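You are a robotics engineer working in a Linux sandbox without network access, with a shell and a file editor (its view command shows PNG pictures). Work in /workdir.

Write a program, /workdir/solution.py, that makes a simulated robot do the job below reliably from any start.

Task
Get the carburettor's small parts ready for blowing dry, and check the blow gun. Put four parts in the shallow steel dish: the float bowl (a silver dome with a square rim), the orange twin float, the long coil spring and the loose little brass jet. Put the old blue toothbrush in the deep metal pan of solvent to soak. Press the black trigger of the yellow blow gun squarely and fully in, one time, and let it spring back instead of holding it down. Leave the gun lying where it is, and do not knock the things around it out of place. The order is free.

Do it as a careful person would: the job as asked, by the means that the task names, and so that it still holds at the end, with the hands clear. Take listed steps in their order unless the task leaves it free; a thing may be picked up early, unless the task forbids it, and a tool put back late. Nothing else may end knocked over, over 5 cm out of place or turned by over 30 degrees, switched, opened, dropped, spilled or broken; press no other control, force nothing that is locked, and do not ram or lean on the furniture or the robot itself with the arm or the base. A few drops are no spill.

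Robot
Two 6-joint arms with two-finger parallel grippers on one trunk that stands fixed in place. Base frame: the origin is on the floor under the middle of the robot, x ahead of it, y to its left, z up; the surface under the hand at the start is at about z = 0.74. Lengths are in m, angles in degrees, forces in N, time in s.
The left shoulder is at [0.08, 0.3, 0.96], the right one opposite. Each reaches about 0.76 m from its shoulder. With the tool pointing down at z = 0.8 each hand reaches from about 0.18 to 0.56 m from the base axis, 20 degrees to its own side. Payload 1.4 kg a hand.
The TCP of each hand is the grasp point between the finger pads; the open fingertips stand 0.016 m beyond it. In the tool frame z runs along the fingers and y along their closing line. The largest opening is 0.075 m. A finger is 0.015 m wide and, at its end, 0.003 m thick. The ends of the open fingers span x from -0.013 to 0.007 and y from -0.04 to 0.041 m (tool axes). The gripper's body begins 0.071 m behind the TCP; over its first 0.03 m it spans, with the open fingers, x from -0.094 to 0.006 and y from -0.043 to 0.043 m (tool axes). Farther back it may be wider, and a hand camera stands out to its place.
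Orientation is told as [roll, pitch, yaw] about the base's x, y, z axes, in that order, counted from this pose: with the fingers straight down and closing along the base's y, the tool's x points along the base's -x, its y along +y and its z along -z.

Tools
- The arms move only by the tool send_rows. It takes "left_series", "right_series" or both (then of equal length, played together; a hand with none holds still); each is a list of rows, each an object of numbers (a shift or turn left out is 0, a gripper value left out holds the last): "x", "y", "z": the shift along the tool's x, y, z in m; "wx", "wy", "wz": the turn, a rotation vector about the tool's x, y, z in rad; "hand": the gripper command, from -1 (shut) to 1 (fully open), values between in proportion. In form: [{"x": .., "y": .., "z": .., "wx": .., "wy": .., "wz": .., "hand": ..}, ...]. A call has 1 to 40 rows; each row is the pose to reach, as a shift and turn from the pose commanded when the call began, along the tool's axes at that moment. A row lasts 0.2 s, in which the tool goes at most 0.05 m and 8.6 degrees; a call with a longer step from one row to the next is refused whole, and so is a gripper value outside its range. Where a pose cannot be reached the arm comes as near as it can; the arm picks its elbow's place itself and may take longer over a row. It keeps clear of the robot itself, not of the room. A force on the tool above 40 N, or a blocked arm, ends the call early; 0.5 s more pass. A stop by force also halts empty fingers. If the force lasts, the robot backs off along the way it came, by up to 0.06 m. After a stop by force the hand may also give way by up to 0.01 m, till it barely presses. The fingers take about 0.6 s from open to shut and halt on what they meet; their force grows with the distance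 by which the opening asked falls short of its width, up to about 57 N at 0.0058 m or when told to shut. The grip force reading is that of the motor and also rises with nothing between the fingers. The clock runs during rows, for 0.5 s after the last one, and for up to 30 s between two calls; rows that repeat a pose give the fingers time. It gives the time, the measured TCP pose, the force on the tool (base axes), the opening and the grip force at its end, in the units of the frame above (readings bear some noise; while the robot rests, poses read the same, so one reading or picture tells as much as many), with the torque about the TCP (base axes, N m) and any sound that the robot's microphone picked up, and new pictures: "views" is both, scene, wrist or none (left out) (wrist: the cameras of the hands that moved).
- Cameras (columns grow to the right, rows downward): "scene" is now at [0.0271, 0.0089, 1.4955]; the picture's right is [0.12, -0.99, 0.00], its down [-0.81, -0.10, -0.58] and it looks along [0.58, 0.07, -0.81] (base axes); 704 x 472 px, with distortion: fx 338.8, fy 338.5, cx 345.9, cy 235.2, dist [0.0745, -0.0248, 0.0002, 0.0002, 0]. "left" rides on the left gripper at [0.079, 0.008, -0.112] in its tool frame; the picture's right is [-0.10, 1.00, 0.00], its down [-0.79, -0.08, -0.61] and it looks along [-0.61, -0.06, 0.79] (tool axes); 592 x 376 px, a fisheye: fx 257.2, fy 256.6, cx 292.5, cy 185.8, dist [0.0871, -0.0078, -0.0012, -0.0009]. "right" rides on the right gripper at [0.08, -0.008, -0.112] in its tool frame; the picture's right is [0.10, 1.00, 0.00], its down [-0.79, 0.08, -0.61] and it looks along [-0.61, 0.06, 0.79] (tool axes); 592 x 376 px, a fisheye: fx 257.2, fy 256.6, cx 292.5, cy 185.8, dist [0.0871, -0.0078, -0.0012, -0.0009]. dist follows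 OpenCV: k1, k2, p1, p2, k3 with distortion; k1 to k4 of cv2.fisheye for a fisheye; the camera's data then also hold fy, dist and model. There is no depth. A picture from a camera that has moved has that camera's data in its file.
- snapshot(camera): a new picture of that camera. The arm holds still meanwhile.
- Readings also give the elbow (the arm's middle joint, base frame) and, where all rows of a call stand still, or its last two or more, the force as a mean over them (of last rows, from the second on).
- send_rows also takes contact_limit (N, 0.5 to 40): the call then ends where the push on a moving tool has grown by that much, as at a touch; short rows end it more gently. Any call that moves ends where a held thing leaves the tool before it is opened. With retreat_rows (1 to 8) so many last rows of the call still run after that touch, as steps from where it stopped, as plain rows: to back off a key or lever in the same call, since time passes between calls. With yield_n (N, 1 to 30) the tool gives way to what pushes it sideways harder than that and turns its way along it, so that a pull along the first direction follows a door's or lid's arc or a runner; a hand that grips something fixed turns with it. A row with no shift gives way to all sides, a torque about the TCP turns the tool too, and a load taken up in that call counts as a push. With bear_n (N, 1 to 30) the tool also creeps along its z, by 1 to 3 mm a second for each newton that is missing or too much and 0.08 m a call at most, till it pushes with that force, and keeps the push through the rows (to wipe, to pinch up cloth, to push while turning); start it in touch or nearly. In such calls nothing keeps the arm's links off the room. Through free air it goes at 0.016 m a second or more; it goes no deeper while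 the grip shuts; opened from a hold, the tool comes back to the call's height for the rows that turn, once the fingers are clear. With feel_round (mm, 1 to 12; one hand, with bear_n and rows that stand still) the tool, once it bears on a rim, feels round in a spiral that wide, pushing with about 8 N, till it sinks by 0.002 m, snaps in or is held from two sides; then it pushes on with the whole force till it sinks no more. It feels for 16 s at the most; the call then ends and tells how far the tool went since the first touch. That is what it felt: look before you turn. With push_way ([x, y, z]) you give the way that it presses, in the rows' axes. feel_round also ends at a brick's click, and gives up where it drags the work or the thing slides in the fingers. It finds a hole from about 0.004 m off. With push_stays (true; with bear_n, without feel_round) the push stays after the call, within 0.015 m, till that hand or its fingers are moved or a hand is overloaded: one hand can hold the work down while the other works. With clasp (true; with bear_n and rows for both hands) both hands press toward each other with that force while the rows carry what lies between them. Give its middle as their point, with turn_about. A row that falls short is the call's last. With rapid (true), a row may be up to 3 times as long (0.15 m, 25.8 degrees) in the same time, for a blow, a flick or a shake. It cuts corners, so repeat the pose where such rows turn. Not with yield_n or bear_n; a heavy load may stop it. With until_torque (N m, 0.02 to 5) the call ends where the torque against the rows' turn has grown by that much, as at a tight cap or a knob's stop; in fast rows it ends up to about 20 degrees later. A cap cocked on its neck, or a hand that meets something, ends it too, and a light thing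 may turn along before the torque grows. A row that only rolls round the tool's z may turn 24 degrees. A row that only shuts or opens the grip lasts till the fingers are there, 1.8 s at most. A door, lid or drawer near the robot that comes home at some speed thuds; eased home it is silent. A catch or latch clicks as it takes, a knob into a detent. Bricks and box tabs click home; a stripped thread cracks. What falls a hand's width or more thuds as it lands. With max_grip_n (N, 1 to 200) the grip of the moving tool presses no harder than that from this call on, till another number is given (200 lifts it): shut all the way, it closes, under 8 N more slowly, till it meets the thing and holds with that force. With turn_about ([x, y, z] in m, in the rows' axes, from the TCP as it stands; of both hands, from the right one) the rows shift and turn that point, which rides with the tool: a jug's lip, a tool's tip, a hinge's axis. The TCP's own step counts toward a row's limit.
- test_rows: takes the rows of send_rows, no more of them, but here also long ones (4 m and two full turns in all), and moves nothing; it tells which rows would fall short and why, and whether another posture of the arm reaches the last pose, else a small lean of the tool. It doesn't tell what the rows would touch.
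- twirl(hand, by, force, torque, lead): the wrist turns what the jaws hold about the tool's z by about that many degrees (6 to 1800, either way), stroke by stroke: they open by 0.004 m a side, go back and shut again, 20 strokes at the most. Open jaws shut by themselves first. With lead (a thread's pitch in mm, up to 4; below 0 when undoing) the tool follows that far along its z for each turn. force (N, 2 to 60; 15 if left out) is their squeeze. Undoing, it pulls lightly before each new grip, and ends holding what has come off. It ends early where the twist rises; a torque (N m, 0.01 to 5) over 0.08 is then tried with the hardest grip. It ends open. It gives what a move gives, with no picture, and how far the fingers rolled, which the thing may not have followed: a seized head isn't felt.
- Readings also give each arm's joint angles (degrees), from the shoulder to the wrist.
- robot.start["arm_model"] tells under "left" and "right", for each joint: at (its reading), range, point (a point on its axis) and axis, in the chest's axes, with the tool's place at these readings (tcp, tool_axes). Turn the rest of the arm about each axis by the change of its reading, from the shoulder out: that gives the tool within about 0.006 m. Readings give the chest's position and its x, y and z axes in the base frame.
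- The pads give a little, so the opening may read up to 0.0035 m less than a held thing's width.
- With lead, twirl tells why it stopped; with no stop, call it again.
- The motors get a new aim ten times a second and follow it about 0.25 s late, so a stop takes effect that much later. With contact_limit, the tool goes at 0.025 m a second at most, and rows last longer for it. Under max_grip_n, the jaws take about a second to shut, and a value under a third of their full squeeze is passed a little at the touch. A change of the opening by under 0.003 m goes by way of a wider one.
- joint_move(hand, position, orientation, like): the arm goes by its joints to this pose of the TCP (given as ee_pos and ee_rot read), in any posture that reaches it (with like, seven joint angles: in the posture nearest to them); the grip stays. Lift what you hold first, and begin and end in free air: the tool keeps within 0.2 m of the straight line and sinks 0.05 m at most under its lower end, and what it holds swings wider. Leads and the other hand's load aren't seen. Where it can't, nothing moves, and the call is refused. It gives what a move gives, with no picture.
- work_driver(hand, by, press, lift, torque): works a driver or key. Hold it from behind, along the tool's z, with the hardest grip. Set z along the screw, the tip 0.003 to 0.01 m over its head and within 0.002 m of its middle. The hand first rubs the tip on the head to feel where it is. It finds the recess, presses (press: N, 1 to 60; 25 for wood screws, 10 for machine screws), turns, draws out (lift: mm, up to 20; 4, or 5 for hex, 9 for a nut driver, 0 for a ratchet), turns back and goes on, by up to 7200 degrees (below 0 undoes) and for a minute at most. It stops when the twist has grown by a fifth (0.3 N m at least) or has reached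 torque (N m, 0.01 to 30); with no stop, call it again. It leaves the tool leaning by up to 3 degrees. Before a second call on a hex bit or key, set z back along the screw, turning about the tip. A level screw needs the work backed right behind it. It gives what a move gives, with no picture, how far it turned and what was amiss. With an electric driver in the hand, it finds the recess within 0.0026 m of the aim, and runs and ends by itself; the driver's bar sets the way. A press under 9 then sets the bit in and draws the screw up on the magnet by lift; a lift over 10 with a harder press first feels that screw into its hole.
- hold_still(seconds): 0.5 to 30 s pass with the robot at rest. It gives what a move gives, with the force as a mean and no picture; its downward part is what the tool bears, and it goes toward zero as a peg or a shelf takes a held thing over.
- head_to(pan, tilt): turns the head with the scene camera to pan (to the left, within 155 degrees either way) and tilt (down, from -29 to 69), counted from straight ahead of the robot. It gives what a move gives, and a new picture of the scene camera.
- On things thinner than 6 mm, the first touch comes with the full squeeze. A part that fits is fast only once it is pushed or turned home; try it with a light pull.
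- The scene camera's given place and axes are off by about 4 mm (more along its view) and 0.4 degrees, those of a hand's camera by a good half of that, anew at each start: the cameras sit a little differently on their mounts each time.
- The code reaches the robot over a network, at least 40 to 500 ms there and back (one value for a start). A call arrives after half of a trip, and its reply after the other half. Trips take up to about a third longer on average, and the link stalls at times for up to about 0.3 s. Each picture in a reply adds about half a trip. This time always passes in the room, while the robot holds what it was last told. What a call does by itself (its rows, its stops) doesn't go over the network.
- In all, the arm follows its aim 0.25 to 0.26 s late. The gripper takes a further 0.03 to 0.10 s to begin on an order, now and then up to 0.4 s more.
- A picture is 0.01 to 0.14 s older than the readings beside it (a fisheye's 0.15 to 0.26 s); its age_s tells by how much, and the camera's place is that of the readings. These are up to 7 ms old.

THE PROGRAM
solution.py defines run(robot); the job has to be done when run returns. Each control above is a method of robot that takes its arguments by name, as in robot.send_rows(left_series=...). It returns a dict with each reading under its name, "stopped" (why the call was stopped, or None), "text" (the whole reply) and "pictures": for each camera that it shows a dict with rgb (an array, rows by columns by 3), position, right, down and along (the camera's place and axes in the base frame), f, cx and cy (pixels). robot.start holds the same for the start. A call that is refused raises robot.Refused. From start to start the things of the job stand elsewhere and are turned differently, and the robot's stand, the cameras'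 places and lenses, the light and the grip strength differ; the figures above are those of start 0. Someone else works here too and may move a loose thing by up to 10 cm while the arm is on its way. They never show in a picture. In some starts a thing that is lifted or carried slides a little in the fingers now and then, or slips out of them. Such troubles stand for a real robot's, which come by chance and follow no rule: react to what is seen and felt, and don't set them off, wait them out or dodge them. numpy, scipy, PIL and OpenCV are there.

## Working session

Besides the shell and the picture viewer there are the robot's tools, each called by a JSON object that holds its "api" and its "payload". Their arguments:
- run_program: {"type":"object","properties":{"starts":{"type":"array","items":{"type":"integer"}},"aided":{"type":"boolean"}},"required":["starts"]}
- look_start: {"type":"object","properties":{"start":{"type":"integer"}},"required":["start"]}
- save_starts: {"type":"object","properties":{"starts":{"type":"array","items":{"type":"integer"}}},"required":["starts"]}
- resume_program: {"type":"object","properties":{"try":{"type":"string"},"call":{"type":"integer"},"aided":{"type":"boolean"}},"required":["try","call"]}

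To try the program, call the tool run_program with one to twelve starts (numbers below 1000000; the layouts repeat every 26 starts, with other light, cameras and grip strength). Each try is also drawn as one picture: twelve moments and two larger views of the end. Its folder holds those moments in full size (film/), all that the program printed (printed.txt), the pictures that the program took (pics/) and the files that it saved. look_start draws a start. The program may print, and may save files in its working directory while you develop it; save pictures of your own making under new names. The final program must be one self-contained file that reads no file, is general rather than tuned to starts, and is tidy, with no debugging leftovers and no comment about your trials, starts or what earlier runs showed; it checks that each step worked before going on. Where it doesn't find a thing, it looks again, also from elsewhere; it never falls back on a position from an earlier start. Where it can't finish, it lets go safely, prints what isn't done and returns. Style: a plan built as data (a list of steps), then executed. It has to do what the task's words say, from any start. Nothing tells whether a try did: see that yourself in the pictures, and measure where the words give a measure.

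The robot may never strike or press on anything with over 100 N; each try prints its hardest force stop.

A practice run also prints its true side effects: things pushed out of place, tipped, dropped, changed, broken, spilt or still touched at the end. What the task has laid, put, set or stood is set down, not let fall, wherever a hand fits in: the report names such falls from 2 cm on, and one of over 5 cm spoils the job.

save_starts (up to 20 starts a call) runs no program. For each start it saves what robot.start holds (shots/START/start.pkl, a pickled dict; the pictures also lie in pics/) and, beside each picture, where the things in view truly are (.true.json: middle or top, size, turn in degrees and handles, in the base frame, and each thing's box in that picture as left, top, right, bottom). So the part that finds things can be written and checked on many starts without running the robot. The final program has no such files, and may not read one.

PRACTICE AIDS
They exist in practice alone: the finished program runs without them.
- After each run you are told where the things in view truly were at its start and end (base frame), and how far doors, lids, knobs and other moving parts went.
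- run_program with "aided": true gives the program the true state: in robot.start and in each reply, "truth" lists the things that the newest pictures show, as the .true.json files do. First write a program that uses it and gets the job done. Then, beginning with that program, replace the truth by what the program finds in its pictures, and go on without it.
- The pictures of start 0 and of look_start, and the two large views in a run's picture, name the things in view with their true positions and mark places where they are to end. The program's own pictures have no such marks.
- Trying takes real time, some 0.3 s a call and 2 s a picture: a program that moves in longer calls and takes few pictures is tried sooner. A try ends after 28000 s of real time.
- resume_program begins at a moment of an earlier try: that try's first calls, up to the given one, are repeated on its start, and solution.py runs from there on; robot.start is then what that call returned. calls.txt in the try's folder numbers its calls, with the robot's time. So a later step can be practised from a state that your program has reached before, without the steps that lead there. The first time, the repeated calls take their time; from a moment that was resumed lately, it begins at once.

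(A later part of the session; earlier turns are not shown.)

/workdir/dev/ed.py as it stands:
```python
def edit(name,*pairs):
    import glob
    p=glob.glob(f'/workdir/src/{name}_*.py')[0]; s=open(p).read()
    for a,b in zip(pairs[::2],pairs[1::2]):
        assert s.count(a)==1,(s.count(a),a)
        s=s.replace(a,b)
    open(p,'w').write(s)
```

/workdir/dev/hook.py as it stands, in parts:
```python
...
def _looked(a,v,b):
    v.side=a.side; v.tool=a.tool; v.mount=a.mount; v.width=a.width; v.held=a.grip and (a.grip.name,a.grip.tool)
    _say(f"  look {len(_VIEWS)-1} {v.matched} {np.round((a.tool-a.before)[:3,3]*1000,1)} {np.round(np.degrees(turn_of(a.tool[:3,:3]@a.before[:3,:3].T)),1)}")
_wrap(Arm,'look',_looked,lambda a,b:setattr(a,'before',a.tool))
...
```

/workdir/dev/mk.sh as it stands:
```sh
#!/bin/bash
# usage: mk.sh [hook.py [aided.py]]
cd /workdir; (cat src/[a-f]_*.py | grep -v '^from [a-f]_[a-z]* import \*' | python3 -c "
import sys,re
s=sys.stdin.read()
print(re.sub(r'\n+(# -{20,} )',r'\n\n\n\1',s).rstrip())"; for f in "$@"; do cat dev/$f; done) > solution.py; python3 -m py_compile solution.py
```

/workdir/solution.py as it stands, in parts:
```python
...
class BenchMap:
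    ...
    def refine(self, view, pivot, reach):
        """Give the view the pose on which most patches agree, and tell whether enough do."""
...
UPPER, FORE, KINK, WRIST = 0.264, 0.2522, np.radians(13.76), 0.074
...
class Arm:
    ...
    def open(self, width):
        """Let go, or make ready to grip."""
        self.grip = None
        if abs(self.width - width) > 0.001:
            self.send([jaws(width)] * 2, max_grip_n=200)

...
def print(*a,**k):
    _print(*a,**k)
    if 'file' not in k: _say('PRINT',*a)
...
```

```bash
cd /workdir; dev/mk.sh; python3 -m pyflakes solution.py 2>&1 | head; awk 'length>120{print FNR": "length}' solution.py; wc -l solution.py; python3 - <<'E'
import ast,re
s=open('/workdir/solution.py').read(); t=ast.parse(s)
names=set()
for n in ast.walk(t):
    if isinstance(n,(ast.FunctionDef,ast.ClassDef)): names.add(n.name)
    if isinstance(n,ast.Name) and isinstance(n.ctx,ast.Store): names.add(n.id)
    if isinstance(n,ast.Attribute) and isinstance(n.ctx,ast.Store): names.add(n.attr)
    if isinstance(n,ast.alias): names.add(n.asname or n.name)
print([n for n in names if len(re.findall(r'\b'+n+r'\b',s))<2])
E
grep -n "#" solution.py | cut -c1-150; grep -n "matched" solution.py; sed -n '/^def find(/,/^def litter/p' solution.py
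```

```text
python3.13: No module named pyflakes
1364 solution.py
[]
27:# Things as they lie, as blocks in their own axes; length and width are counted from the middle.
42:# Round vessels: radius at the floor, radius at the rim, height.
51:# ---------------------------------------------------------------- poses
146:# ---------------------------------------------------------------- pictures
340:# ---------------------------------------------------------------- the arm's geometry
436:# ---------------------------------------------------------------- choosing grips and places
471:# Ways to hold: place along the thing, turn in degrees, most askew, width, opening, fingertips' height, cost.
489:SQUEEZE_LINE = -0.0148  # midway between the gun's back and its trigger
490:RELEASE = 0.008  # how far the jaws open to let go
491:HOVER = 0.055  # how high over a grip the hand first looks
504:            # Fingers that both lean and come askew can ride up over a low thing.
608:    # The fingertips are to stay out of the solvent.
654:# ---------------------------------------------------------------- moving an arm
656:# How far friction keeps each joint behind its command while its angle rises or falls.
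659:# The share of each joint's remaining miss that the next move makes up for.
717:            # Empty fingers take a while to shut.
743:        # If the arm was held back, its last command lies more than a row away.
837:# ---------------------------------------------------------------- finding things
842:    colour: object  # from brightness, yellowness and redness beyond the bench's: 1 on the thing, 0 off it
843:    outline: float  # the outline's share of the score
844:    level: float  # the height at which the thing is looked for
845:    symmetry: int  # degrees after which it looks the same again
846:    least: float  # the lowest score that counts
848:    thin: float = None  # if given, patches of the colour that are wider do not count
849:    coloured: int = None  # so many of the first blocks have the colour, else all
865:# A bowl that has turned over rests aslant and is known by its hollow, which has these corners.
870:# Scores as shares of the least: enough for a thing where it is expected, for a hint, and for a find from afar.
984:            # What is out of sight counts against a fit only a little, unless it is most of the thing.
1003:            # The casting is full of ribs and bosses, unlike a sheen or the dish's floor.
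1054:        # A glimpse is enough to confirm a known place, but not to correct it.
1079:# ---------------------------------------------------------------- the job
1102:    # Looking
1197:    # Handling
1293:            # A part that slipped into the dish gets its proper place, if it is plain to see and safe to take.
3:The head camera gives a map of the bench. Each hand picture is matched to the bench's grain in
192:        self.matched = False
224:    """The bench's grain as the head camera sees it; hand pictures are matched to it."""
267:            view.matched = all(self.refine(view, pivot, reach) for reach in reaches)
268:            if view.matched:
271:        return view.matched
def find(view, old, others, dish=None):
    """The thing as the view shows it near its old place, or else None; it is also sought in a given dish."""
    others = [other for other in others if not old.holds(other)]
    forms = ["bowl", "hollow"] if old.name == "bowl" else [old.name]
    best = same = replace(old, score=0)
    hidden = True
    for form, vessel in product(forms, [None, dish] if dish else [None]):
        search = Search(view, form, others, vessel)
        middle, reach = (dish.xy, TUBS["dish"][0]) if vessel else (old.xy, NEAR)
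        best = max([best, *search.candidates(middle - reach, middle + reach)], key=attrgetter("score"))
        if search.foot == old.foot and (old.score or old.foot):
            same = max(same, search.refined(old.xy, old.yaw + np.linspace(-0.3, 0.3, 5)), key=attrgetter("score"))
            hidden = hidden and not search.can_see(old)
    if best.score > max(1, same.score / 0.8):
        return replace(best, name=old.name)
    if same.score > EXPECTED:
        # A glimpse is enough to confirm a known place, but not to correct it.
        glimpse = same.score < 1 and (hidden or old.foot or old.name in TUBS)
        return old if old.score and glimpse else replace(same, name=old.name)
    return old if old.score and old.name in BLOCKS and (hidden or old.foot) else None


def litter_spots(view, things):
```

```bash
cd /workdir/dev; python3 - <<'E'
from ed import edit
edit('b',
'''        self.matched = False
''','',
'''            view.matched = all(self.refine(view, pivot, reach) for reach in reaches)
            if view.matched:
                break
            view.pose = first
        return view.matched
''','''            if all(self.refine(view, pivot, reach) for reach in reaches):
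                return True
            view.pose = first
        return False
''')
edit('a',
'''BENCH = 0.74
STAND_FRONT, STAND_TOP = 0.166, 0.852
''','''BENCH = 0.74  # the z of the bench's top
STAND_FRONT, STAND_TOP = 0.166, 0.852  # the x and z of the robot's own stand
''',
'''DOWN = np.diag([-1.0, 1.0, -1.0])
''','''DOWN = np.diag([-1.0, 1.0, -1.0])  # the tool's axes with the fingers straight down
''',
'''WIDEST = 0.075
''','''WIDEST = 0.075  # the jaws' largest opening
''')
edit('c',
'''UPPER, FORE, KINK, WRIST = 0.264, 0.2522, np.radians(13.76), 0.074
HAND = np.array([0.044, 0.0, 0.1663])
''','''UPPER, FORE, WRIST = 0.264, 0.2522, 0.074  # the links' lengths
KINK = np.radians(13.76)  # the elbow's angle when the arm is straight
HAND = np.array([0.044, 0.0, 0.1663])  # from the wrist to the TCP, in tool axes
''')
edit('e',
'''NEAR = 0.14
''','''NEAR = 0.14  # how far round its last place a thing is sought in a picture
''')
edit('f',
'''def attempt(job, step):
''','''def attempt(job, step):
    """Try a step once, and tell whether it worked."""
''',
'''def carry_out(job, step):
''','''def carry_out(job, step):
    """Try a step till it works, leaving the hands empty and raised each time."""
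''')
E
sed -i 's/{v.matched}/{bool(a.sightings) and a.sightings[-1][1] is v.pose}/; s/    v.side=a.side;/    v.matched=bool(a.sightings) and a.sightings[-1][1] is v.pose; v.side=a.side;/' hook.py; ./mk.sh; cp ../solution.py ../tmp/final1.py; awk 'length>120' ../solution.py; tail -50 ../solution.py
```

```text
            if arm.tool[2, 3] < BENCH + 0.05:
                arm.open(arm.width + 0.02)
                arm.rise(HOVER)


@dataclass
class Step:
    text: str
    skill: object
    things: tuple = ()


PLAN = [
    Step("look the bench over", Job.survey),
    Step("press the blow gun's trigger once", Job.press_trigger, ("gun",)),
    Step("put the toothbrush in the solvent", Job.put, ("brush", "pan")),
    Step("put the float bowl in the dish", Job.put, ("bowl", "dish")),
    Step("put the twin float in the dish", Job.put, ("float", "dish")),
    Step("put the spring in the dish", Job.put, ("spring", "dish")),
    Step("put the jet in the dish", Job.put, ("jet", "dish")),
    Step("take the hands clear", Job.park),
]
AFTER_EACH_ATTEMPT = Step("free the hands", Job.free_hands)
ATTEMPTS = 6


def attempt(job, step):
    """Try a step once, and tell whether it worked."""
    try:
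        step.skill(job, *step.things)
    except (Trouble, job.robot.Refused, ValueError, cv2.error) as trouble:
        print(f"While trying to {step.text}: {trouble}.")
        return False
    return True


def carry_out(job, step):
    """Try a step till it works, leaving the hands empty and raised each time."""
    for _ in range(ATTEMPTS):
        done = attempt(job, step)
        any(attempt(job, AFTER_EACH_ATTEMPT) for _ in range(ATTEMPTS))
        if done:
            return True
    return False


def run(robot):
    job = Job(robot)
    undone = [step.text for step in PLAN if not carry_out(job, step)]
    print(f"Not done: {'; '.join(undone)}." if undone else "All done.")
```

{"api": "run_program", "payload": {"starts": [145,146,147,148,149,150,151,152,153,154,155,156]}}

```text
start 145: the program ran to its end; ended at 405 s after 131 calls; force stops 0; side effects: none; picture: runs/021_start145/film.png
truly, at the start (base frame, m): float bowl middle [0.37, -0.18, 0.76], turned -90.0 degrees; steel parts dish middle [0.4, -0.03, 0.761], turned -90.0 degrees; twin float middle [0.53, -0.146, 0.749], turned -90.0 degrees; slide spring middle [0.29, -0.11, 0.748], turned 0.0 degrees; main jet middle [0.296, 0.08, 0.743], turned -90.0 degrees; old toothbrush middle [0.55, 0.25, 0.748], turned 0.0 degrees; wash pan middle [0.6, 0.03, 0.791], turned -90.0 degrees; blow gun trigger middle [0.364, 0.188, 0.75], turned to -0.0 degrees (shut 0.0, open 18.0); pebble middle [0.462, -0.203, 0.742], turned -40.0 degrees; sweet wrapper middle [0.483, -0.191, 0.74], its own corners [[0.461, -0.194, 0.74], [0.499, -0.205, 0.74], [0.505, -0.188, 0.74], [0.466, -0.176, 0.74]], 100% lying open; fallen leaf middle [0.205, -0.108, 0.742], turned -125.0 degrees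; blow gun middle [0.35, 0.169, 0.75], turned -91.0 degrees; fallen leaf middle [0.27, -0.02, 0.742], turned 153.0 degrees
truly, at the end (base frame, m): float bowl middle [0.39, -0.013, 0.774], turned 31.0 degrees; steel parts dish middle [0.4, -0.029, 0.761], turned -91.0 degrees; twin float middle [0.433, -0.05, 0.763], turned 136.0 degrees; slide spring middle [0.38, -0.063, 0.762], turned 150.0 degrees; main jet middle [0.439, -0.008, 0.757], turned -179.0 degrees; old toothbrush middle [0.597, 0.036, 0.79], turned -121.0 degrees; wash pan middle [0.6, 0.03, 0.791], turned -90.0 degrees; blow gun trigger middle [0.364, 0.191, 0.75], turned to -0.0 degrees (shut 0.0, open 18.0); vice jaw middle [0.16, 0.58, 0.81], slid to 0.0 (shut 0.0, open 0.08); blow gun middle [0.349, 0.172, 0.75], turned -92.0 degrees; fallen leaf middle [0.205, -0.108, 0.742], turned -125.0 degrees; pebble middle [0.462, -0.203, 0.742], turned -40.0 degrees; sweet wrapper middle [0.483, -0.191, 0.74], its own corners [[0.461, -0.194, 0.74], [0.499, -0.205, 0.74], [0.505, -0.188, 0.74], [0.466, -0.176, 0.74]], 100% lying open
truly, parts that move: blow gun trigger turns from 0 (shut) to 18 (open) degrees: -0 at the start, -0 to -0 on the way, -0 at the end; vice jaw slides from 0 (shut) to 80 (open) mm: 0 at the start, 0 to 0 on the way, 0 at the end; vice screw bar turns from 0 (shut) to 200 (open) degrees: 0 at the start, 0 to 0 on the way, 0 at the end
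All done.

start 146: the program ran to its end; ended at 457 s after 169 calls; force stops 0; side effects: none; picture: runs/021_start146/film.png
truly, at the start (base frame, m): float bowl middle [0.477, -0.278, 0.76], turned 118.0 degrees; steel parts dish middle [0.5, -0.08, 0.761], turned -90.0 degrees; twin float middle [0.697, -0.187, 0.749], turned 77.0 degrees; slide spring middle [0.393, -0.24, 0.748], turned -63.0 degrees; main jet middle [0.396, 0.03, 0.743], turned -90.0 degrees; old toothbrush middle [0.711, 0.182, 0.748], turned 156.0 degrees; wash pan middle [0.75, -0.012, 0.791], turned -20.0 degrees; blow gun trigger middle [0.464, 0.138, 0.75], turned to -0.0 degrees (shut 0.0, open 18.0); vice jaw middle [0.26, 0.53, 0.81], slid to 0.0 (shut 0.0, open 0.08); blow gun middle [0.45, 0.119, 0.75], turned -91.0 degrees; vice screw bar middle [0.185, 0.53, 0.786], turned to 0.0 degrees (shut 0.0, open 200.0); fallen leaf middle [0.305, -0.158, 0.742], turned -125.0 degrees
truly, at the end (base frame, m): float bowl middle [0.495, -0.058, 0.774], turned -151.0 degrees; steel parts dish middle [0.5, -0.08, 0.761], turned -90.0 degrees; twin float middle [0.506, -0.114, 0.763], turned 34.0 degrees; slide spring middle [0.463, -0.095, 0.762], turned 120.0 degrees; main jet middle [0.545, -0.087, 0.757], turned 135.0 degrees; old toothbrush middle [0.75, -0.023, 0.79], turned 26.0 degrees; wash pan middle [0.75, -0.012, 0.791], turned -20.0 degrees; blow gun trigger middle [0.464, 0.141, 0.75], turned to -0.0 degrees (shut 0.0, open 18.0); vice jaw middle [0.26, 0.53, 0.81], slid to 0.0 (shut 0.0, open 0.08); vice screw bar middle [0.185, 0.53, 0.786], turned to 0.0 degrees (shut 0.0, open 200.0); fallen leaf middle [0.305, -0.158, 0.742], turned -125.0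 degrees; blow gun middle [0.45, 0.122, 0.75], turned -93.0 degrees
truly, parts that move: blow gun trigger turns from 0 (shut) to 18 (open) degrees: -0 at the start, -0 to -0 on the way, -0 at the end; vice jaw slides from 0 (shut) to 80 (open) mm: 0 at the start, 0 to 0 on the way, 0 at the end; vice screw bar turns from 0 (shut) to 200 (open) degrees: 0 at the start, 0 to 0 on the way, 0 at the end
All done.

start 147: the program ran to its end; ended at 351 s after 140 calls; force stops 0; side effects: none; picture: runs/021_start147/film.png
truly, at the start (base frame, m): float bowl middle [0.302, -0.229, 0.76], turned -119.0 degrees; steel parts dish middle [0.4, -0.08, 0.761], turned -90.0 degrees; twin float middle [0.585, -0.161, 0.749], turned -44.0 degrees; slide spring middle [0.207, -0.231, 0.748], turned 10.0 degrees; main jet middle [0.296, 0.03, 0.743], turned -90.0 degrees; old toothbrush middle [0.513, 0.234, 0.748], turned 174.0 degrees; wash pan middle [0.629, 0.01, 0.791], turned 24.0 degrees; blow gun trigger middle [0.364, 0.138, 0.75], turned to -0.0 degrees (shut 0.0, open 18.0); fallen leaf middle [0.205, -0.158, 0.742], turned -125.0 degrees; fallen leaf middle [0.27, -0.07, 0.742], turned 153.0 degrees; blow gun middle [0.35, 0.119, 0.75], turned -91.0 degrees; vice jaw middle [0.16, 0.53, 0.81], slid to 0.0 (shut 0.0, open 0.08); sweet wrapper middle [0.483, -0.241, 0.74], its own corners [[0.461, -0.244, 0.74], [0.499, -0.255, 0.74], [0.505, -0.238, 0.74], [0.466, -0.226, 0.74]], 100% lying open; vice screw bar middle [0.085, 0.53, 0.786], turned to 0.0 degrees (shut 0.0, open 200.0)
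truly, at the end (base frame, m): float bowl middle [0.39, -0.058, 0.774], turned -60.0 degrees; steel parts dish middle [0.4, -0.08, 0.761], turned -90.0 degrees; twin float middle [0.423, -0.104, 0.763], turned -143.0 degrees; slide spring middle [0.433, -0.059, 0.762], turned -67.0 degrees; main jet middle [0.375, -0.114, 0.757], turned 91.0 degrees; old toothbrush middle [0.632, 0.011, 0.788], turned 179.0 degrees; wash pan middle [0.629, 0.01, 0.791], turned 25.0 degrees; blow gun trigger middle [0.364, 0.14, 0.75], turned to -0.0 degrees (shut 0.0, open 18.0); vice jaw middle [0.16, 0.53, 0.81], slid to 0.0 (shut 0.0, open 0.08); fallen leaf middle [0.205, -0.158, 0.742], turned -125.0 degrees; blow gun middle [0.349, 0.121, 0.75], turned -93.0 degrees; sweet wrapper middle [0.483, -0.241, 0.74], its own corners [[0.461, -0.244, 0.74], [0.499, -0.255, 0.74], [0.505, -0.238, 0.74], [0.466, -0.226, 0.74]], 100% lying open; fallen leaf middle [0.27, -0.07, 0.742], turned 153.0 degrees
truly, parts that move: blow gun trigger turns from 0 (shut) to 18 (open) degrees: -0 at the start, -0 to -0 on the way, -0 at the end; vice jaw slides from 0 (shut) to 80 (open) mm: 0 at the start, 0 to 0 on the way, 0 at the end; vice screw bar turns from 0 (shut) to 200 (open) degrees: 0 at the start, 0 to 0 on the way, 0 at the end
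While trying to put the jet in the dish: the jet sits oddly in the fingers.
All done.

start 148: the program ran to its end; ended at 336 s after 123 calls; force stops 0; side effects: none; picture: runs/021_start148/film.png
truly, at the start (base frame, m): float bowl middle [0.301, -0.264, 0.76], turned 86.0 degrees; steel parts dish middle [0.4, -0.03, 0.761], turned -90.0 degrees; twin float middle [0.612, -0.195, 0.749], turned 77.0 degrees; slide spring middle [0.219, -0.156, 0.748], turned 170.0 degrees; main jet middle [0.296, 0.08, 0.743], turned -90.0 degrees; old toothbrush middle [0.584, 0.265, 0.748], turned 32.0 degrees; wash pan middle [0.717, 0.043, 0.791], turned 57.0 degrees; blow gun trigger middle [0.364, 0.188, 0.75], turned to -0.0 degrees (shut 0.0, open 18.0); fallen leaf middle [0.205, -0.108, 0.742], turned -125.0 degrees; blow gun middle [0.35, 0.169, 0.75], turned -91.0 degrees; fallen leaf middle [0.27, -0.02, 0.742], turned 153.0 degrees; vice jaw middle [0.16, 0.58, 0.81], slid to 0.0 (shut 0.0, open 0.08); sweet wrapper middle [0.483, -0.191, 0.74], its own corners [[0.461, -0.194, 0.74], [0.499, -0.205, 0.74], [0.505, -0.188, 0.74], [0.466, -0.176, 0.74]], 100% lying open; vice screw bar middle [0.085, 0.58, 0.786], turned to 0.0 degrees (shut 0.0, open 200.0)
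truly, at the end (base frame, m): float bowl middle [0.419, -0.044, 0.774], turned 60.0 degrees; steel parts dish middle [0.4, -0.03, 0.761], turned -90.0 degrees; twin float middle [0.386, 0.0, 0.763], turned 129.0 degrees; slide spring middle [0.367, -0.047, 0.762], turned -60.0 degrees; main jet middle [0.439, -0.003, 0.757], turned -116.0 degrees; old toothbrush middle [0.712, 0.044, 0.791], turned 41.0 degrees; wash pan middle [0.717, 0.043, 0.791], turned 57.0 degrees; blow gun trigger middle [0.364, 0.188, 0.75], turned to -0.0 degrees (shut 0.0, open 18.0); vice jaw middle [0.16, 0.58, 0.81], slid to 0.0 (shut 0.0, open 0.08); blow gun middle [0.35, 0.168, 0.75], turned -91.0 degrees; fallen leaf middle [0.205, -0.108, 0.742], turned -125.0 degrees; pebble middle [0.462, -0.203, 0.742], turned -40.0 degrees; sweet wrapper middle [0.483, -0.191, 0.74], its own corners [[0.461, -0.194, 0.74], [0.499, -0.205, 0.74], [0.505, -0.188, 0.74], [0.466, -0.176, 0.74]], 100% lying open
truly, parts that move: blow gun trigger turns from 0 (shut) to 18 (open) degrees: -0 at the start, -0 to -0 on the way, -0 at the end; vice jaw slides from 0 (shut) to 80 (open) mm: 0 at the start, 0 to 0 on the way, 0 at the end; vice screw bar turns from 0 (shut) to 200 (open) degrees: 0 at the start, 0 to 0 on the way, 0 at the end
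All done.

start 149: the program ran to its end; ended at 380 s after 150 calls; force stops 0; side effects: none; picture: runs/021_start149/film.png
truly, at the start (base frame, m): float bowl middle [0.351, -0.273, 0.76], turned 116.0 degrees; steel parts dish middle [0.45, -0.08, 0.761], turned -90.0 degrees; twin float middle [0.672, -0.294, 0.749], turned 152.0 degrees; slide spring middle [0.308, -0.185, 0.748], turned -154.0 degrees; main jet middle [0.346, 0.03, 0.743], turned -90.0 degrees; old toothbrush middle [0.629, 0.26, 0.748], turned 180.0 degrees; wash pan middle [0.716, 0.019, 0.791], turned -101.0 degrees; blow gun trigger middle [0.414, 0.138, 0.75], turned to -0.0 degrees (shut 0.0, open 18.0); blow gun middle [0.4, 0.119, 0.75], turned -91.0 degrees; vice jaw middle [0.21, 0.53, 0.81], slid to 0.0 (shut 0.0, open 0.08); vice screw bar middle [0.135, 0.53, 0.786], turned to 0.0 degrees (shut 0.0, open 200.0); fallen leaf middle [0.32, -0.07, 0.742], turned 153.0 degrees; fallen leaf middle [0.255, -0.158, 0.742], turned -125.0 degrees
truly, at the end (base frame, m): float bowl middle [0.438, -0.058, 0.774], turned 30.0 degrees; steel parts dish middle [0.45, -0.08, 0.761], turned -90.0 degrees; twin float middle [0.473, -0.106, 0.763], turned 141.0 degrees; slide spring middle [0.429, -0.114, 0.762], turned 149.0 degrees; main jet middle [0.495, -0.068, 0.757], turned -149.0 degrees; old toothbrush middle [0.714, 0.014, 0.789], turned 25.0 degrees; wash pan middle [0.716, 0.019, 0.791], turned -101.0 degrees; blow gun trigger middle [0.414, 0.141, 0.75], turned to -0.0 degrees (shut 0.0, open 18.0); vice jaw middle [0.21, 0.53, 0.81], slid to 0.0 (shut 0.0, open 0.08); fallen leaf middle [0.255, -0.158, 0.742], turned -125.0 degrees; blow gun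 middle [0.398, 0.122, 0.75], turned -94.0 degrees; pebble middle [0.512, -0.253, 0.742], turned -40.0 degrees; sweet wrapper middle [0.533, -0.241, 0.74], its own corners [[0.511, -0.244, 0.74], [0.549, -0.255, 0.74], [0.555, -0.238, 0.74], [0.516, -0.226, 0.74]], 100% lying open
truly, parts that move: blow gun trigger turns from 0 (shut) to 18 (open) degrees: -0 at the start, -0 to -0 on the way, -0 at the end; vice jaw slides from 0 (shut) to 80 (open) mm: 0 at the start, 0 to 0 on the way, 0 at the end; vice screw bar turns from 0 (shut) to 200 (open) degrees: 0 at the start, 0 to 0 on the way, 0 at the end
All done.

start 150: the program ran to its end; ended at 330 s after 120 calls; force stops 0; side effects: none; picture: runs/021_start150/film.png
truly, at the start (base frame, m): float bowl middle [0.378, -0.224, 0.76], turned -135.0 degrees; steel parts dish middle [0.45, -0.08, 0.761], turned -90.0 degrees; twin float middle [0.621, -0.257, 0.749], turned -22.0 degrees; slide spring middle [0.272, -0.217, 0.748], turned -92.0 degrees; main jet middle [0.346, 0.03, 0.743], turned -90.0 degrees; old toothbrush middle [0.601, 0.18, 0.748], turned 143.0 degrees; wash pan middle [0.639, -0.041, 0.791], turned 1.0 degrees; blow gun trigger middle [0.414, 0.138, 0.75], turned to -0.0 degrees (shut 0.0, open 18.0); blow gun middle [0.4, 0.119, 0.75], turned -91.0 degrees; vice jaw middle [0.21, 0.53, 0.81], slid to 0.0 (shut 0.0, open 0.08); vice screw bar middle [0.135, 0.53, 0.786], turned to 0.0 degrees (shut 0.0, open 200.0); fallen leaf middle [0.255, -0.158, 0.742], turned -125.0 degrees
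truly, at the end (base frame, m): float bowl middle [0.438, -0.058, 0.774], turned 120.0 degrees; steel parts dish middle [0.45, -0.08, 0.761], turned -90.0 degrees; twin float middle [0.473, -0.091, 0.763], turned -60.0 degrees; slide spring middle [0.427, -0.116, 0.762], turned 148.0 degrees; main jet middle [0.482, -0.046, 0.757], turned 45.0 degrees; old toothbrush middle [0.644, -0.042, 0.791], turned 123.0 degrees; wash pan middle [0.639, -0.041, 0.791], turned 1.0 degrees; blow gun trigger middle [0.415, 0.14, 0.75], turned to -0.0 degrees (shut 0.0, open 18.0); vice jaw middle [0.21, 0.53, 0.81], slid to 0.0 (shut 0.0, open 0.08); vice screw bar middle [0.135, 0.53, 0.786], turned to 0.0 degrees (shut 0.0, open 200.0); fallen leaf middle [0.255, -0.158, 0.742], turned -125.0 degrees; blow gun middle [0.401, 0.12, 0.75], turned -91.0 degrees; sweet wrapper middle [0.533, -0.241, 0.74], its own corners [[0.511, -0.244, 0.74], [0.549, -0.255, 0.74], [0.555, -0.238, 0.74], [0.516, -0.226, 0.74]], 100% lying open
truly, parts that move: blow gun trigger turns from 0 (shut) to 18 (open) degrees: -0 at the start, -0 to -0 on the way, -0 at the end; vice jaw slides from 0 (shut) to 80 (open) mm: 0 at the start, 0 to 0 on the way, 0 at the end; vice screw bar turns from 0 (shut) to 200 (open) degrees: 0 at the start, 0 to 0 on the way, 0 at the end
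All done.

start 151: the program ran to its end; ended at 416 s after 137 calls; force stops 0; side effects: none; picture: runs/021_start151/film.png
truly, at the start (base frame, m): float bowl middle [0.37, -0.18, 0.76], turned -90.0 degrees; steel parts dish middle [0.4, -0.03, 0.761], turned -90.0 degrees; twin float middle [0.53, -0.146, 0.749], turned -90.0 degrees; slide spring middle [0.29, -0.11, 0.748], turned 0.0 degrees; main jet middle [0.296, 0.08, 0.743], turned -90.0 degrees; old toothbrush middle [0.55, 0.25, 0.748], turned 0.0 degrees; wash pan middle [0.6, 0.03, 0.791], turned -90.0 degrees; blow gun trigger middle [0.364, 0.188, 0.75], turned to -0.0 degrees (shut 0.0, open 18.0); pebble middle [0.462, -0.203, 0.742], turned -40.0 degrees; sweet wrapper middle [0.483, -0.191, 0.74], its own corners [[0.461, -0.194, 0.74], [0.499, -0.205, 0.74], [0.505, -0.188, 0.74], [0.466, -0.176, 0.74]], 100% lying open; fallen leaf middle [0.205, -0.108, 0.742], turned -125.0 degrees; blow gun middle [0.35, 0.169, 0.75], turned -91.0 degrees; fallen leaf middle [0.27, -0.02, 0.742], turned 153.0 degrees
truly, at the end (base frame, m): float bowl middle [0.389, -0.011, 0.774], turned -59.0 degrees; steel parts dish middle [0.4, -0.03, 0.761], turned -90.0 degrees; twin float middle [0.432, -0.057, 0.763], turned 118.0 degrees; slide spring middle [0.377, -0.059, 0.762], turned 135.0 degrees; main jet middle [0.438, -0.009, 0.757], turned 31.0 degrees; old toothbrush middle [0.597, 0.037, 0.79], turned -121.0 degrees; wash pan middle [0.6, 0.03, 0.791], turned -90.0 degrees; blow gun trigger middle [0.366, 0.192, 0.75], turned to -0.0 degrees (shut 0.0, open 18.0); vice jaw middle [0.16, 0.58, 0.81], slid to 0.0 (shut 0.0, open 0.08); blow gun middle [0.351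, 0.173, 0.75], turned -91.0 degrees; fallen leaf middle [0.205, -0.108, 0.742], turned -125.0 degrees; pebble middle [0.462, -0.203, 0.742], turned -40.0 degrees; sweet wrapper middle [0.483, -0.191, 0.74], its own corners [[0.461, -0.194, 0.74], [0.499, -0.205, 0.74], [0.505, -0.188, 0.74], [0.466, -0.176, 0.74]], 100% lying open
truly, parts that move: blow gun trigger turns from 0 (shut) to 18 (open) degrees: -0 at the start, -0 to -0 on the way, -0 at the end; vice jaw slides from 0 (shut) to 80 (open) mm: 0 at the start, 0 to 0 on the way, 0 at the end; vice screw bar turns from 0 (shut) to 200 (open) degrees: 0 at the start, 0 to 0 on the way, 0 at the end
All done.

start 152: the program ran to its end; ended at 315 s after 121 calls; force stops 0; side effects: none; picture: runs/021_start152/film.png
truly, at the start (base frame, m): float bowl middle [0.42, -0.23, 0.76], turned -90.0 degrees; steel parts dish middle [0.45, -0.08, 0.761], turned -90.0 degrees; twin float middle [0.58, -0.196, 0.749], turned -90.0 degrees; slide spring middle [0.34, -0.16, 0.748], turned 0.0 degrees; main jet middle [0.346, 0.03, 0.743], turned -90.0 degrees; old toothbrush middle [0.6, 0.2, 0.748], turned 0.0 degrees; wash pan middle [0.65, -0.02, 0.791], turned -90.0 degrees; blow gun trigger middle [0.414, 0.138, 0.75], turned to -0.0 degrees (shut 0.0, open 18.0); pebble middle [0.512, -0.253, 0.742], turned -40.0 degrees; blow gun middle [0.4, 0.119, 0.75], turned -91.0 degrees; sweet wrapper middle [0.533, -0.241, 0.74], its own corners [[0.511, -0.244, 0.74], [0.549, -0.255, 0.74], [0.555, -0.238, 0.74], [0.516, -0.226, 0.74]], 100% lying open; fallen leaf middle [0.255, -0.158, 0.742], turned -125.0 degrees; fallen leaf middle [0.32, -0.07, 0.742], turned 153.0 degrees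; vice jaw middle [0.21, 0.53, 0.81], slid to 0.0 (shut 0.0, open 0.08); vice screw bar middle [0.135, 0.53, 0.786], turned to 0.0 degrees (shut 0.0, open 200.0)
truly, at the end (base frame, m): float bowl middle [0.436, -0.058, 0.774], turned -152.0 degrees; steel parts dish middle [0.45, -0.08, 0.761], turned -90.0 degrees; twin float middle [0.479, -0.101, 0.763], turned 152.0 degrees; slide spring middle [0.426, -0.109, 0.762], turned -30.0 degrees; main jet middle [0.479, -0.047, 0.757], turned 29.0 degrees; old toothbrush middle [0.646, -0.019, 0.789], turned 14.0 degrees; wash pan middle [0.65, -0.02, 0.791], turned -90.0 degrees; blow gun trigger middle [0.414, 0.143, 0.75], turned to -0.0 degrees (shut 0.0, open 18.0); vice jaw middle [0.21, 0.53, 0.81], slid to 0.0 (shut 0.0, open 0.08); vice screw bar middle [0.135, 0.53, 0.786], turned to 0.0 degrees (shut 0.0, open 200.0); fallen leaf middle [0.255, -0.158, 0.742], turned -125.0 degrees; blow gun middle [0.399, 0.124, 0.75], turned -93.0 degrees; pebble middle [0.512, -0.253, 0.742], turned -40.0 degrees; sweet wrapper middle [0.533, -0.241, 0.74], its own corners [[0.511, -0.244, 0.74], [0.549, -0.255, 0.74], [0.555, -0.238, 0.74], [0.516, -0.226, 0.74]], 100% lying open
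truly, parts that move: blow gun trigger turns from 0 (shut) to 18 (open) degrees: -0 at the start, -0 to -0 on the way, -0 at the end; vice jaw slides from 0 (shut) to 80 (open) mm: 0 at the start, 0 to 0 on the way, 0 at the end; vice screw bar turns from 0 (shut) to 200 (open) degrees: 0 at the start, 0 to 0 on the way, 0 at the end
All done.

start 153: the program ran to its end; ended at 378 s after 149 calls; force stops 0; side effects: none; picture: runs/021_start153/film.png
truly, at the start (base frame, m): float bowl middle [0.444, -0.227, 0.76], turned -131.0 degrees; steel parts dish middle [0.45, -0.08, 0.761], turned -90.0 degrees; twin float middle [0.58, -0.259, 0.749], turned -95.0 degrees; slide spring middle [0.341, -0.197, 0.748], turned 91.0 degrees; main jet middle [0.346, 0.03, 0.743], turned -90.0 degrees; old toothbrush middle [0.702, 0.207, 0.748], turned -150.0 degrees; wash pan middle [0.746, -0.068, 0.791], turned -77.0 degrees; blow gun trigger middle [0.414, 0.138, 0.75], turned to -0.0 degrees (shut 0.0, open 18.0); vice jaw middle [0.21, 0.53, 0.81], slid to 0.0 (shut 0.0, open 0.08); blow gun middle [0.4, 0.119, 0.75], turned -91.0 degrees; vice screw bar middle [0.135, 0.53, 0.786], turned to 0.0 degrees (shut 0.0, open 200.0); fallen leaf middle [0.255, -0.158, 0.742], turned -125.0 degrees
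truly, at the end (base frame, m): float bowl middle [0.471, -0.094, 0.774], turned -120.0 degrees; steel parts dish middle [0.45, -0.08, 0.761], turned -90.0 degrees; twin float middle [0.436, -0.043, 0.763], turned -50.0 degrees; slide spring middle [0.408, -0.091, 0.762], turned 106.0 degrees; main jet middle [0.488, -0.051, 0.757], turned -119.0 degrees; old toothbrush middle [0.746, -0.081, 0.791], turned 17.0 degrees; wash pan middle [0.746, -0.068, 0.791], turned -77.0 degrees; blow gun trigger middle [0.414, 0.141, 0.75], turned to -0.0 degrees (shut 0.0, open 18.0); vice jaw middle [0.21, 0.53, 0.81], slid to 0.0 (shut 0.0, open 0.08); vice screw bar middle [0.135, 0.53, 0.786], turned to 0.0 degrees (shut 0.0, open 200.0); fallen leaf middle [0.255, -0.158, 0.742], turned -125.0 degrees; blow gun middle [0.4, 0.121, 0.75], turned -92.0 degrees; pebble middle [0.512, -0.253, 0.742], turned -40.0 degrees; sweet wrapper middle [0.533, -0.241, 0.74], its own corners [[0.511, -0.244, 0.74], [0.549, -0.255, 0.74], [0.554, -0.238, 0.74], [0.516, -0.226, 0.74]], 100% lying open
truly, parts that move: blow gun trigger turns from 0 (shut) to 18 (open) degrees: -0 at the start, -0 to -0 on the way, -0 at the end; vice jaw slides from 0 (shut) to 80 (open) mm: 0 at the start, 0 to 0 on the way, 0 at the end; vice screw bar turns from 0 (shut) to 200 (open) degrees: 0 at the start, 0 to 0 on the way, 0 at the end
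All done.

start 154: the program ran to its end; ended at 534 s after 200 calls; force stops 0; side effects: none; picture: runs/021_start154/film.png
truly, at the start (base frame, m): float bowl middle [0.32, -0.23, 0.76], turned -90.0 degrees; steel parts dish middle [0.35, -0.08, 0.761], turned -90.0 degrees; twin float middle [0.48, -0.197, 0.749], turned -90.0 degrees; slide spring middle [0.24, -0.16, 0.748], turned 0.0 degrees; main jet middle [0.246, 0.03, 0.743], turned -90.0 degrees; old toothbrush middle [0.5, 0.2, 0.748], turned 0.0 degrees; wash pan middle [0.55, -0.02, 0.791], turned -90.0 degrees; blow gun trigger middle [0.314, 0.138, 0.75], turned to -0.0 degrees (shut 0.0, open 18.0); blow gun middle [0.3, 0.119, 0.75], turned -91.0 degrees; vice jaw middle [0.11, 0.53, 0.81], slid to 0.0 (shut 0.0, open 0.08); sweet wrapper middle [0.433, -0.241, 0.74], its own corners [[0.411, -0.244, 0.74], [0.449, -0.255, 0.74], [0.454, -0.238, 0.74], [0.416, -0.226, 0.74]], 100% lying open; vice screw bar middle [0.035, 0.53, 0.786], turned to 0.0 degrees (shut 0.0, open 200.0); fallen leaf middle [0.155, -0.158, 0.742], turned -125.0 degrees
truly, at the end (base frame, m): float bowl middle [0.337, -0.059, 0.774], turned 28.0 degrees; steel parts dish middle [0.35, -0.08, 0.761], turned -90.0 degrees; twin float middle [0.384, -0.099, 0.763], turned 136.0 degrees; slide spring middle [0.325, -0.11, 0.762], turned 135.0 degrees; main jet middle [0.384, -0.049, 0.757], turned 25.0 degrees; old toothbrush middle [0.548, -0.023, 0.791], turned 48.0 degrees; wash pan middle [0.55, -0.02, 0.791], turned -90.0 degrees; blow gun trigger middle [0.315, 0.141, 0.75], turned to -0.0 degrees (shut 0.0, open 18.0); vice jaw middle [0.11, 0.53, 0.81], slid to 0.0 (shut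 0.0, open 0.08); vice screw bar middle [0.035, 0.53, 0.786], turned to 0.0 degrees (shut 0.0, open 200.0); pebble middle [0.412, -0.253, 0.742], turned -40.0 degrees; blow gun middle [0.301, 0.121, 0.75], turned -91.0 degrees; sweet wrapper middle [0.433, -0.241, 0.74], its own corners [[0.411, -0.244, 0.74], [0.449, -0.255, 0.74], [0.454, -0.238, 0.74], [0.416, -0.226, 0.74]], 100% lying open; fallen leaf middle [0.155, -0.158, 0.742], turned -125.0 degrees; fallen leaf middle [0.22, -0.07, 0.742], turned 153.0 degrees
truly, parts that move: blow gun trigger turns from 0 (shut) to 18 (open) degrees: -0 at the start, -0 to -0 on the way, -0 at the end; vice jaw slides from 0 (shut) to 80 (open) mm: 0 at the start, 0 to 0 on the way, 0 at the end; vice screw bar turns from 0 (shut) to 200 (open) degrees: 0 at the start, 0 to 0 on the way, 0 at the end
While trying to put the spring in the dish: the fingers have come down on something.
While trying to put the spring in the dish: the fingers have come down on something.
While trying to put the spring in the dish: the fingers have come down on something.
While trying to put the jet in the dish: the fingers have come down on something.
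All done.

start 155: the program ran to its end; ended at 365 s after 132 calls; force stops 0; side effects: none; picture: runs/021_start155/film.png
truly, at the start (base frame, m): float bowl middle [0.327, -0.222, 0.76], turned -110.0 degrees; steel parts dish middle [0.4, -0.08, 0.761], turned -90.0 degrees; twin float middle [0.479, -0.32, 0.749], turned -133.0 degrees; slide spring middle [0.26, -0.137, 0.748], turned 51.0 degrees; main jet middle [0.296, 0.03, 0.743], turned -90.0 degrees; old toothbrush middle [0.508, 0.173, 0.748], turned 142.0 degrees; wash pan middle [0.658, -0.011, 0.791], turned 86.0 degrees; blow gun trigger middle [0.364, 0.138, 0.75], turned to -0.0 degrees (shut 0.0, open 18.0); blow gun middle [0.35, 0.119, 0.75], turned -91.0 degrees; fallen leaf middle [0.205, -0.158, 0.742], turned -125.0 degrees; fallen leaf middle [0.27, -0.07, 0.742], turned 153.0 degrees; sweet wrapper middle [0.483, -0.241, 0.74], its own corners [[0.461, -0.244, 0.74], [0.499, -0.255, 0.74], [0.504, -0.238, 0.74], [0.466, -0.226, 0.74]], 100% lying open; vice jaw middle [0.16, 0.53, 0.81], slid to 0.0 (shut 0.0, open 0.08); vice screw bar middle [0.085, 0.53, 0.786], turned to 0.0 degrees (shut 0.0, open 200.0)
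truly, at the end (base frame, m): float bowl middle [0.418, -0.091, 0.774], turned 153.0 degrees; steel parts dish middle [0.4, -0.08, 0.761], turned -90.0 degrees; twin float middle [0.371, -0.05, 0.763], turned -32.0 degrees; slide spring middle [0.365, -0.095, 0.762], turned 122.0 degrees; main jet middle [0.417, -0.043, 0.757], turned 63.0 degrees; old toothbrush middle [0.66, -0.008, 0.79], turned -166.0 degrees; wash pan middle [0.658, -0.011, 0.791], turned 86.0 degrees; blow gun trigger middle [0.364, 0.141, 0.75], turned to -0.0 degrees (shut 0.0, open 18.0); vice jaw middle [0.16, 0.53, 0.81], slid to 0.0 (shut 0.0, open 0.08); fallen leaf middle [0.205, -0.158, 0.742], turned -125.0 degrees; blow gun middle [0.349, 0.122, 0.75], turned -93.0 degrees; sweet wrapper middle [0.483, -0.241, 0.74], its own corners [[0.461, -0.244, 0.74], [0.499, -0.255, 0.74], [0.504, -0.238, 0.74], [0.466, -0.226, 0.74]], 100% lying open; fallen leaf middle [0.27, -0.07, 0.742], turned 153.0 degrees
truly, parts that move: blow gun trigger turns from 0 (shut) to 18 (open) degrees: -0 at the start, -0 to -0 on the way, -0 at the end; vice jaw slides from 0 (shut) to 80 (open) mm: 0 at the start, 0 to 0 on the way, 0 at the end; vice screw bar turns from 0 (shut) to 200 (open) degrees: 0 at the start, 0 to 0 on the way, 0 at the end
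All done.

start 156: the program ran to its end; ended at 475 s after 156 calls; force stops 0; side effects: none; picture: runs/021_start156/film.png
truly, at the start (base frame, m): float bowl middle [0.35, -0.236, 0.76], turned 43.0 degrees; steel parts dish middle [0.45, -0.08, 0.761], turned -90.0 degrees; twin float middle [0.713, -0.186, 0.749], turned 4.0 degrees; slide spring middle [0.325, -0.146, 0.748], turned -166.0 degrees; main jet middle [0.346, 0.03, 0.743], turned -90.0 degrees; old toothbrush middle [0.635, 0.193, 0.748], turned -164.0 degrees; wash pan middle [0.692, 0.003, 0.791], turned 138.0 degrees; blow gun trigger middle [0.414, 0.138, 0.75], turned to -0.0 degrees (shut 0.0, open 18.0); fallen leaf middle [0.255, -0.158, 0.742], turned -125.0 degrees; fallen leaf middle [0.32, -0.07, 0.742], turned 153.0 degrees; blow gun middle [0.4, 0.119, 0.75], turned -91.0 degrees; sweet wrapper middle [0.533, -0.241, 0.74], its own corners [[0.511, -0.244, 0.74], [0.549, -0.255, 0.74], [0.554, -0.238, 0.74], [0.516, -0.226, 0.74]], 100% lying open
truly, at the end (base frame, m): float bowl middle [0.47, -0.089, 0.774], turned -29.0 degrees; steel parts dish middle [0.45, -0.08, 0.761], turned -90.0 degrees; twin float middle [0.44, -0.05, 0.763], turned 121.0 degrees; slide spring middle [0.412, -0.095, 0.762], turned 107.0 degrees; main jet middle [0.456, -0.129, 0.757], turned -105.0 degrees; old toothbrush middle [0.687, 0.006, 0.788], turned 10.0 degrees; wash pan middle [0.692, 0.003, 0.791], turned 138.0 degrees; blow gun trigger middle [0.415, 0.142, 0.75], turned to -0.0 degrees (shut 0.0, open 18.0); vice jaw middle [0.21, 0.53, 0.81], slid to 0.0 (shut 0.0, open 0.08); fallen leaf middle [0.255, -0.158, 0.742], turned -125.0 degrees; blow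 gun middle [0.4, 0.123, 0.75], turned -92.0 degrees; sweet wrapper middle [0.533, -0.241, 0.74], its own corners [[0.511, -0.244, 0.74], [0.549, -0.255, 0.74], [0.554, -0.238, 0.74], [0.516, -0.226, 0.74]], 100% lying open; fallen leaf middle [0.32, -0.07, 0.742], turned 153.0 degrees
truly, parts that move: blow gun trigger turns from 0 (shut) to 18 (open) degrees: -0 at the start, -0 to -0 on the way, -0 at the end; vice jaw slides from 0 (shut) to 80 (open) mm: 0 at the start, 0 to 0 on the way, 0 at the end; vice screw bar turns from 0 (shut) to 200 (open) degrees: 0 at the start, 0 to 0 on the way, 0 at the end
All done.
```

```bash
cd /workdir; cmp solution.py tmp/final1.py && echo same; ls runs/021_start154 runs/021_start154/pics | head -80; cat runs/021_start154/printed.txt
```

```text
same
runs/021_start154:
calls.txt
film
film.png
pics
printed.txt
solution.py

runs/021_start154/pics:
000_left.json
000_left.png
000_right.json
000_right.png
000_scene.json
000_scene.png
004_scene.json
004_scene.png
005_scene.json
005_scene.png
008_left.json
008_left.png
012_right.json
012_right.png
016_left.json
016_left.png
019_left.json
019_left.png
030_left.json
030_left.png
034_left.json
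034_left.png
045_left.json
045_left.png
046_scene.json
046_scene.png
055_scene.json
055_scene.png
057_right.json
057_right.png
060_right.json
060_right.png
069_right.json
069_right.png
078_right.json
078_right.png
081_right.json
081_right.png
084_right.json
084_right.png
094_right.json
094_right.png
103_right.json
103_right.png
109_left.json
109_left.png
113_left.json
113_left.png
124_right.json
124_right.png
130_left.json
130_left.png
134_left.json
134_left.png
145_right.json
145_right.png
151_left.json
151_left.png
154_left.json
154_left.png
167_right.json
167_right.png
173_left.json
173_left.png
176_left.json
176_left.png
185_left.json
185_left.png
193_left.json
193_left.png
197_right.json
While trying to put the spring in the dish: the fingers have come down on something.
While trying to put the spring in the dish: the fingers have come down on something.
While trying to put the spring in the dish: the fingers have come down on something.
While trying to put the jet in the dish: the fingers have come down on something.
All done.
```

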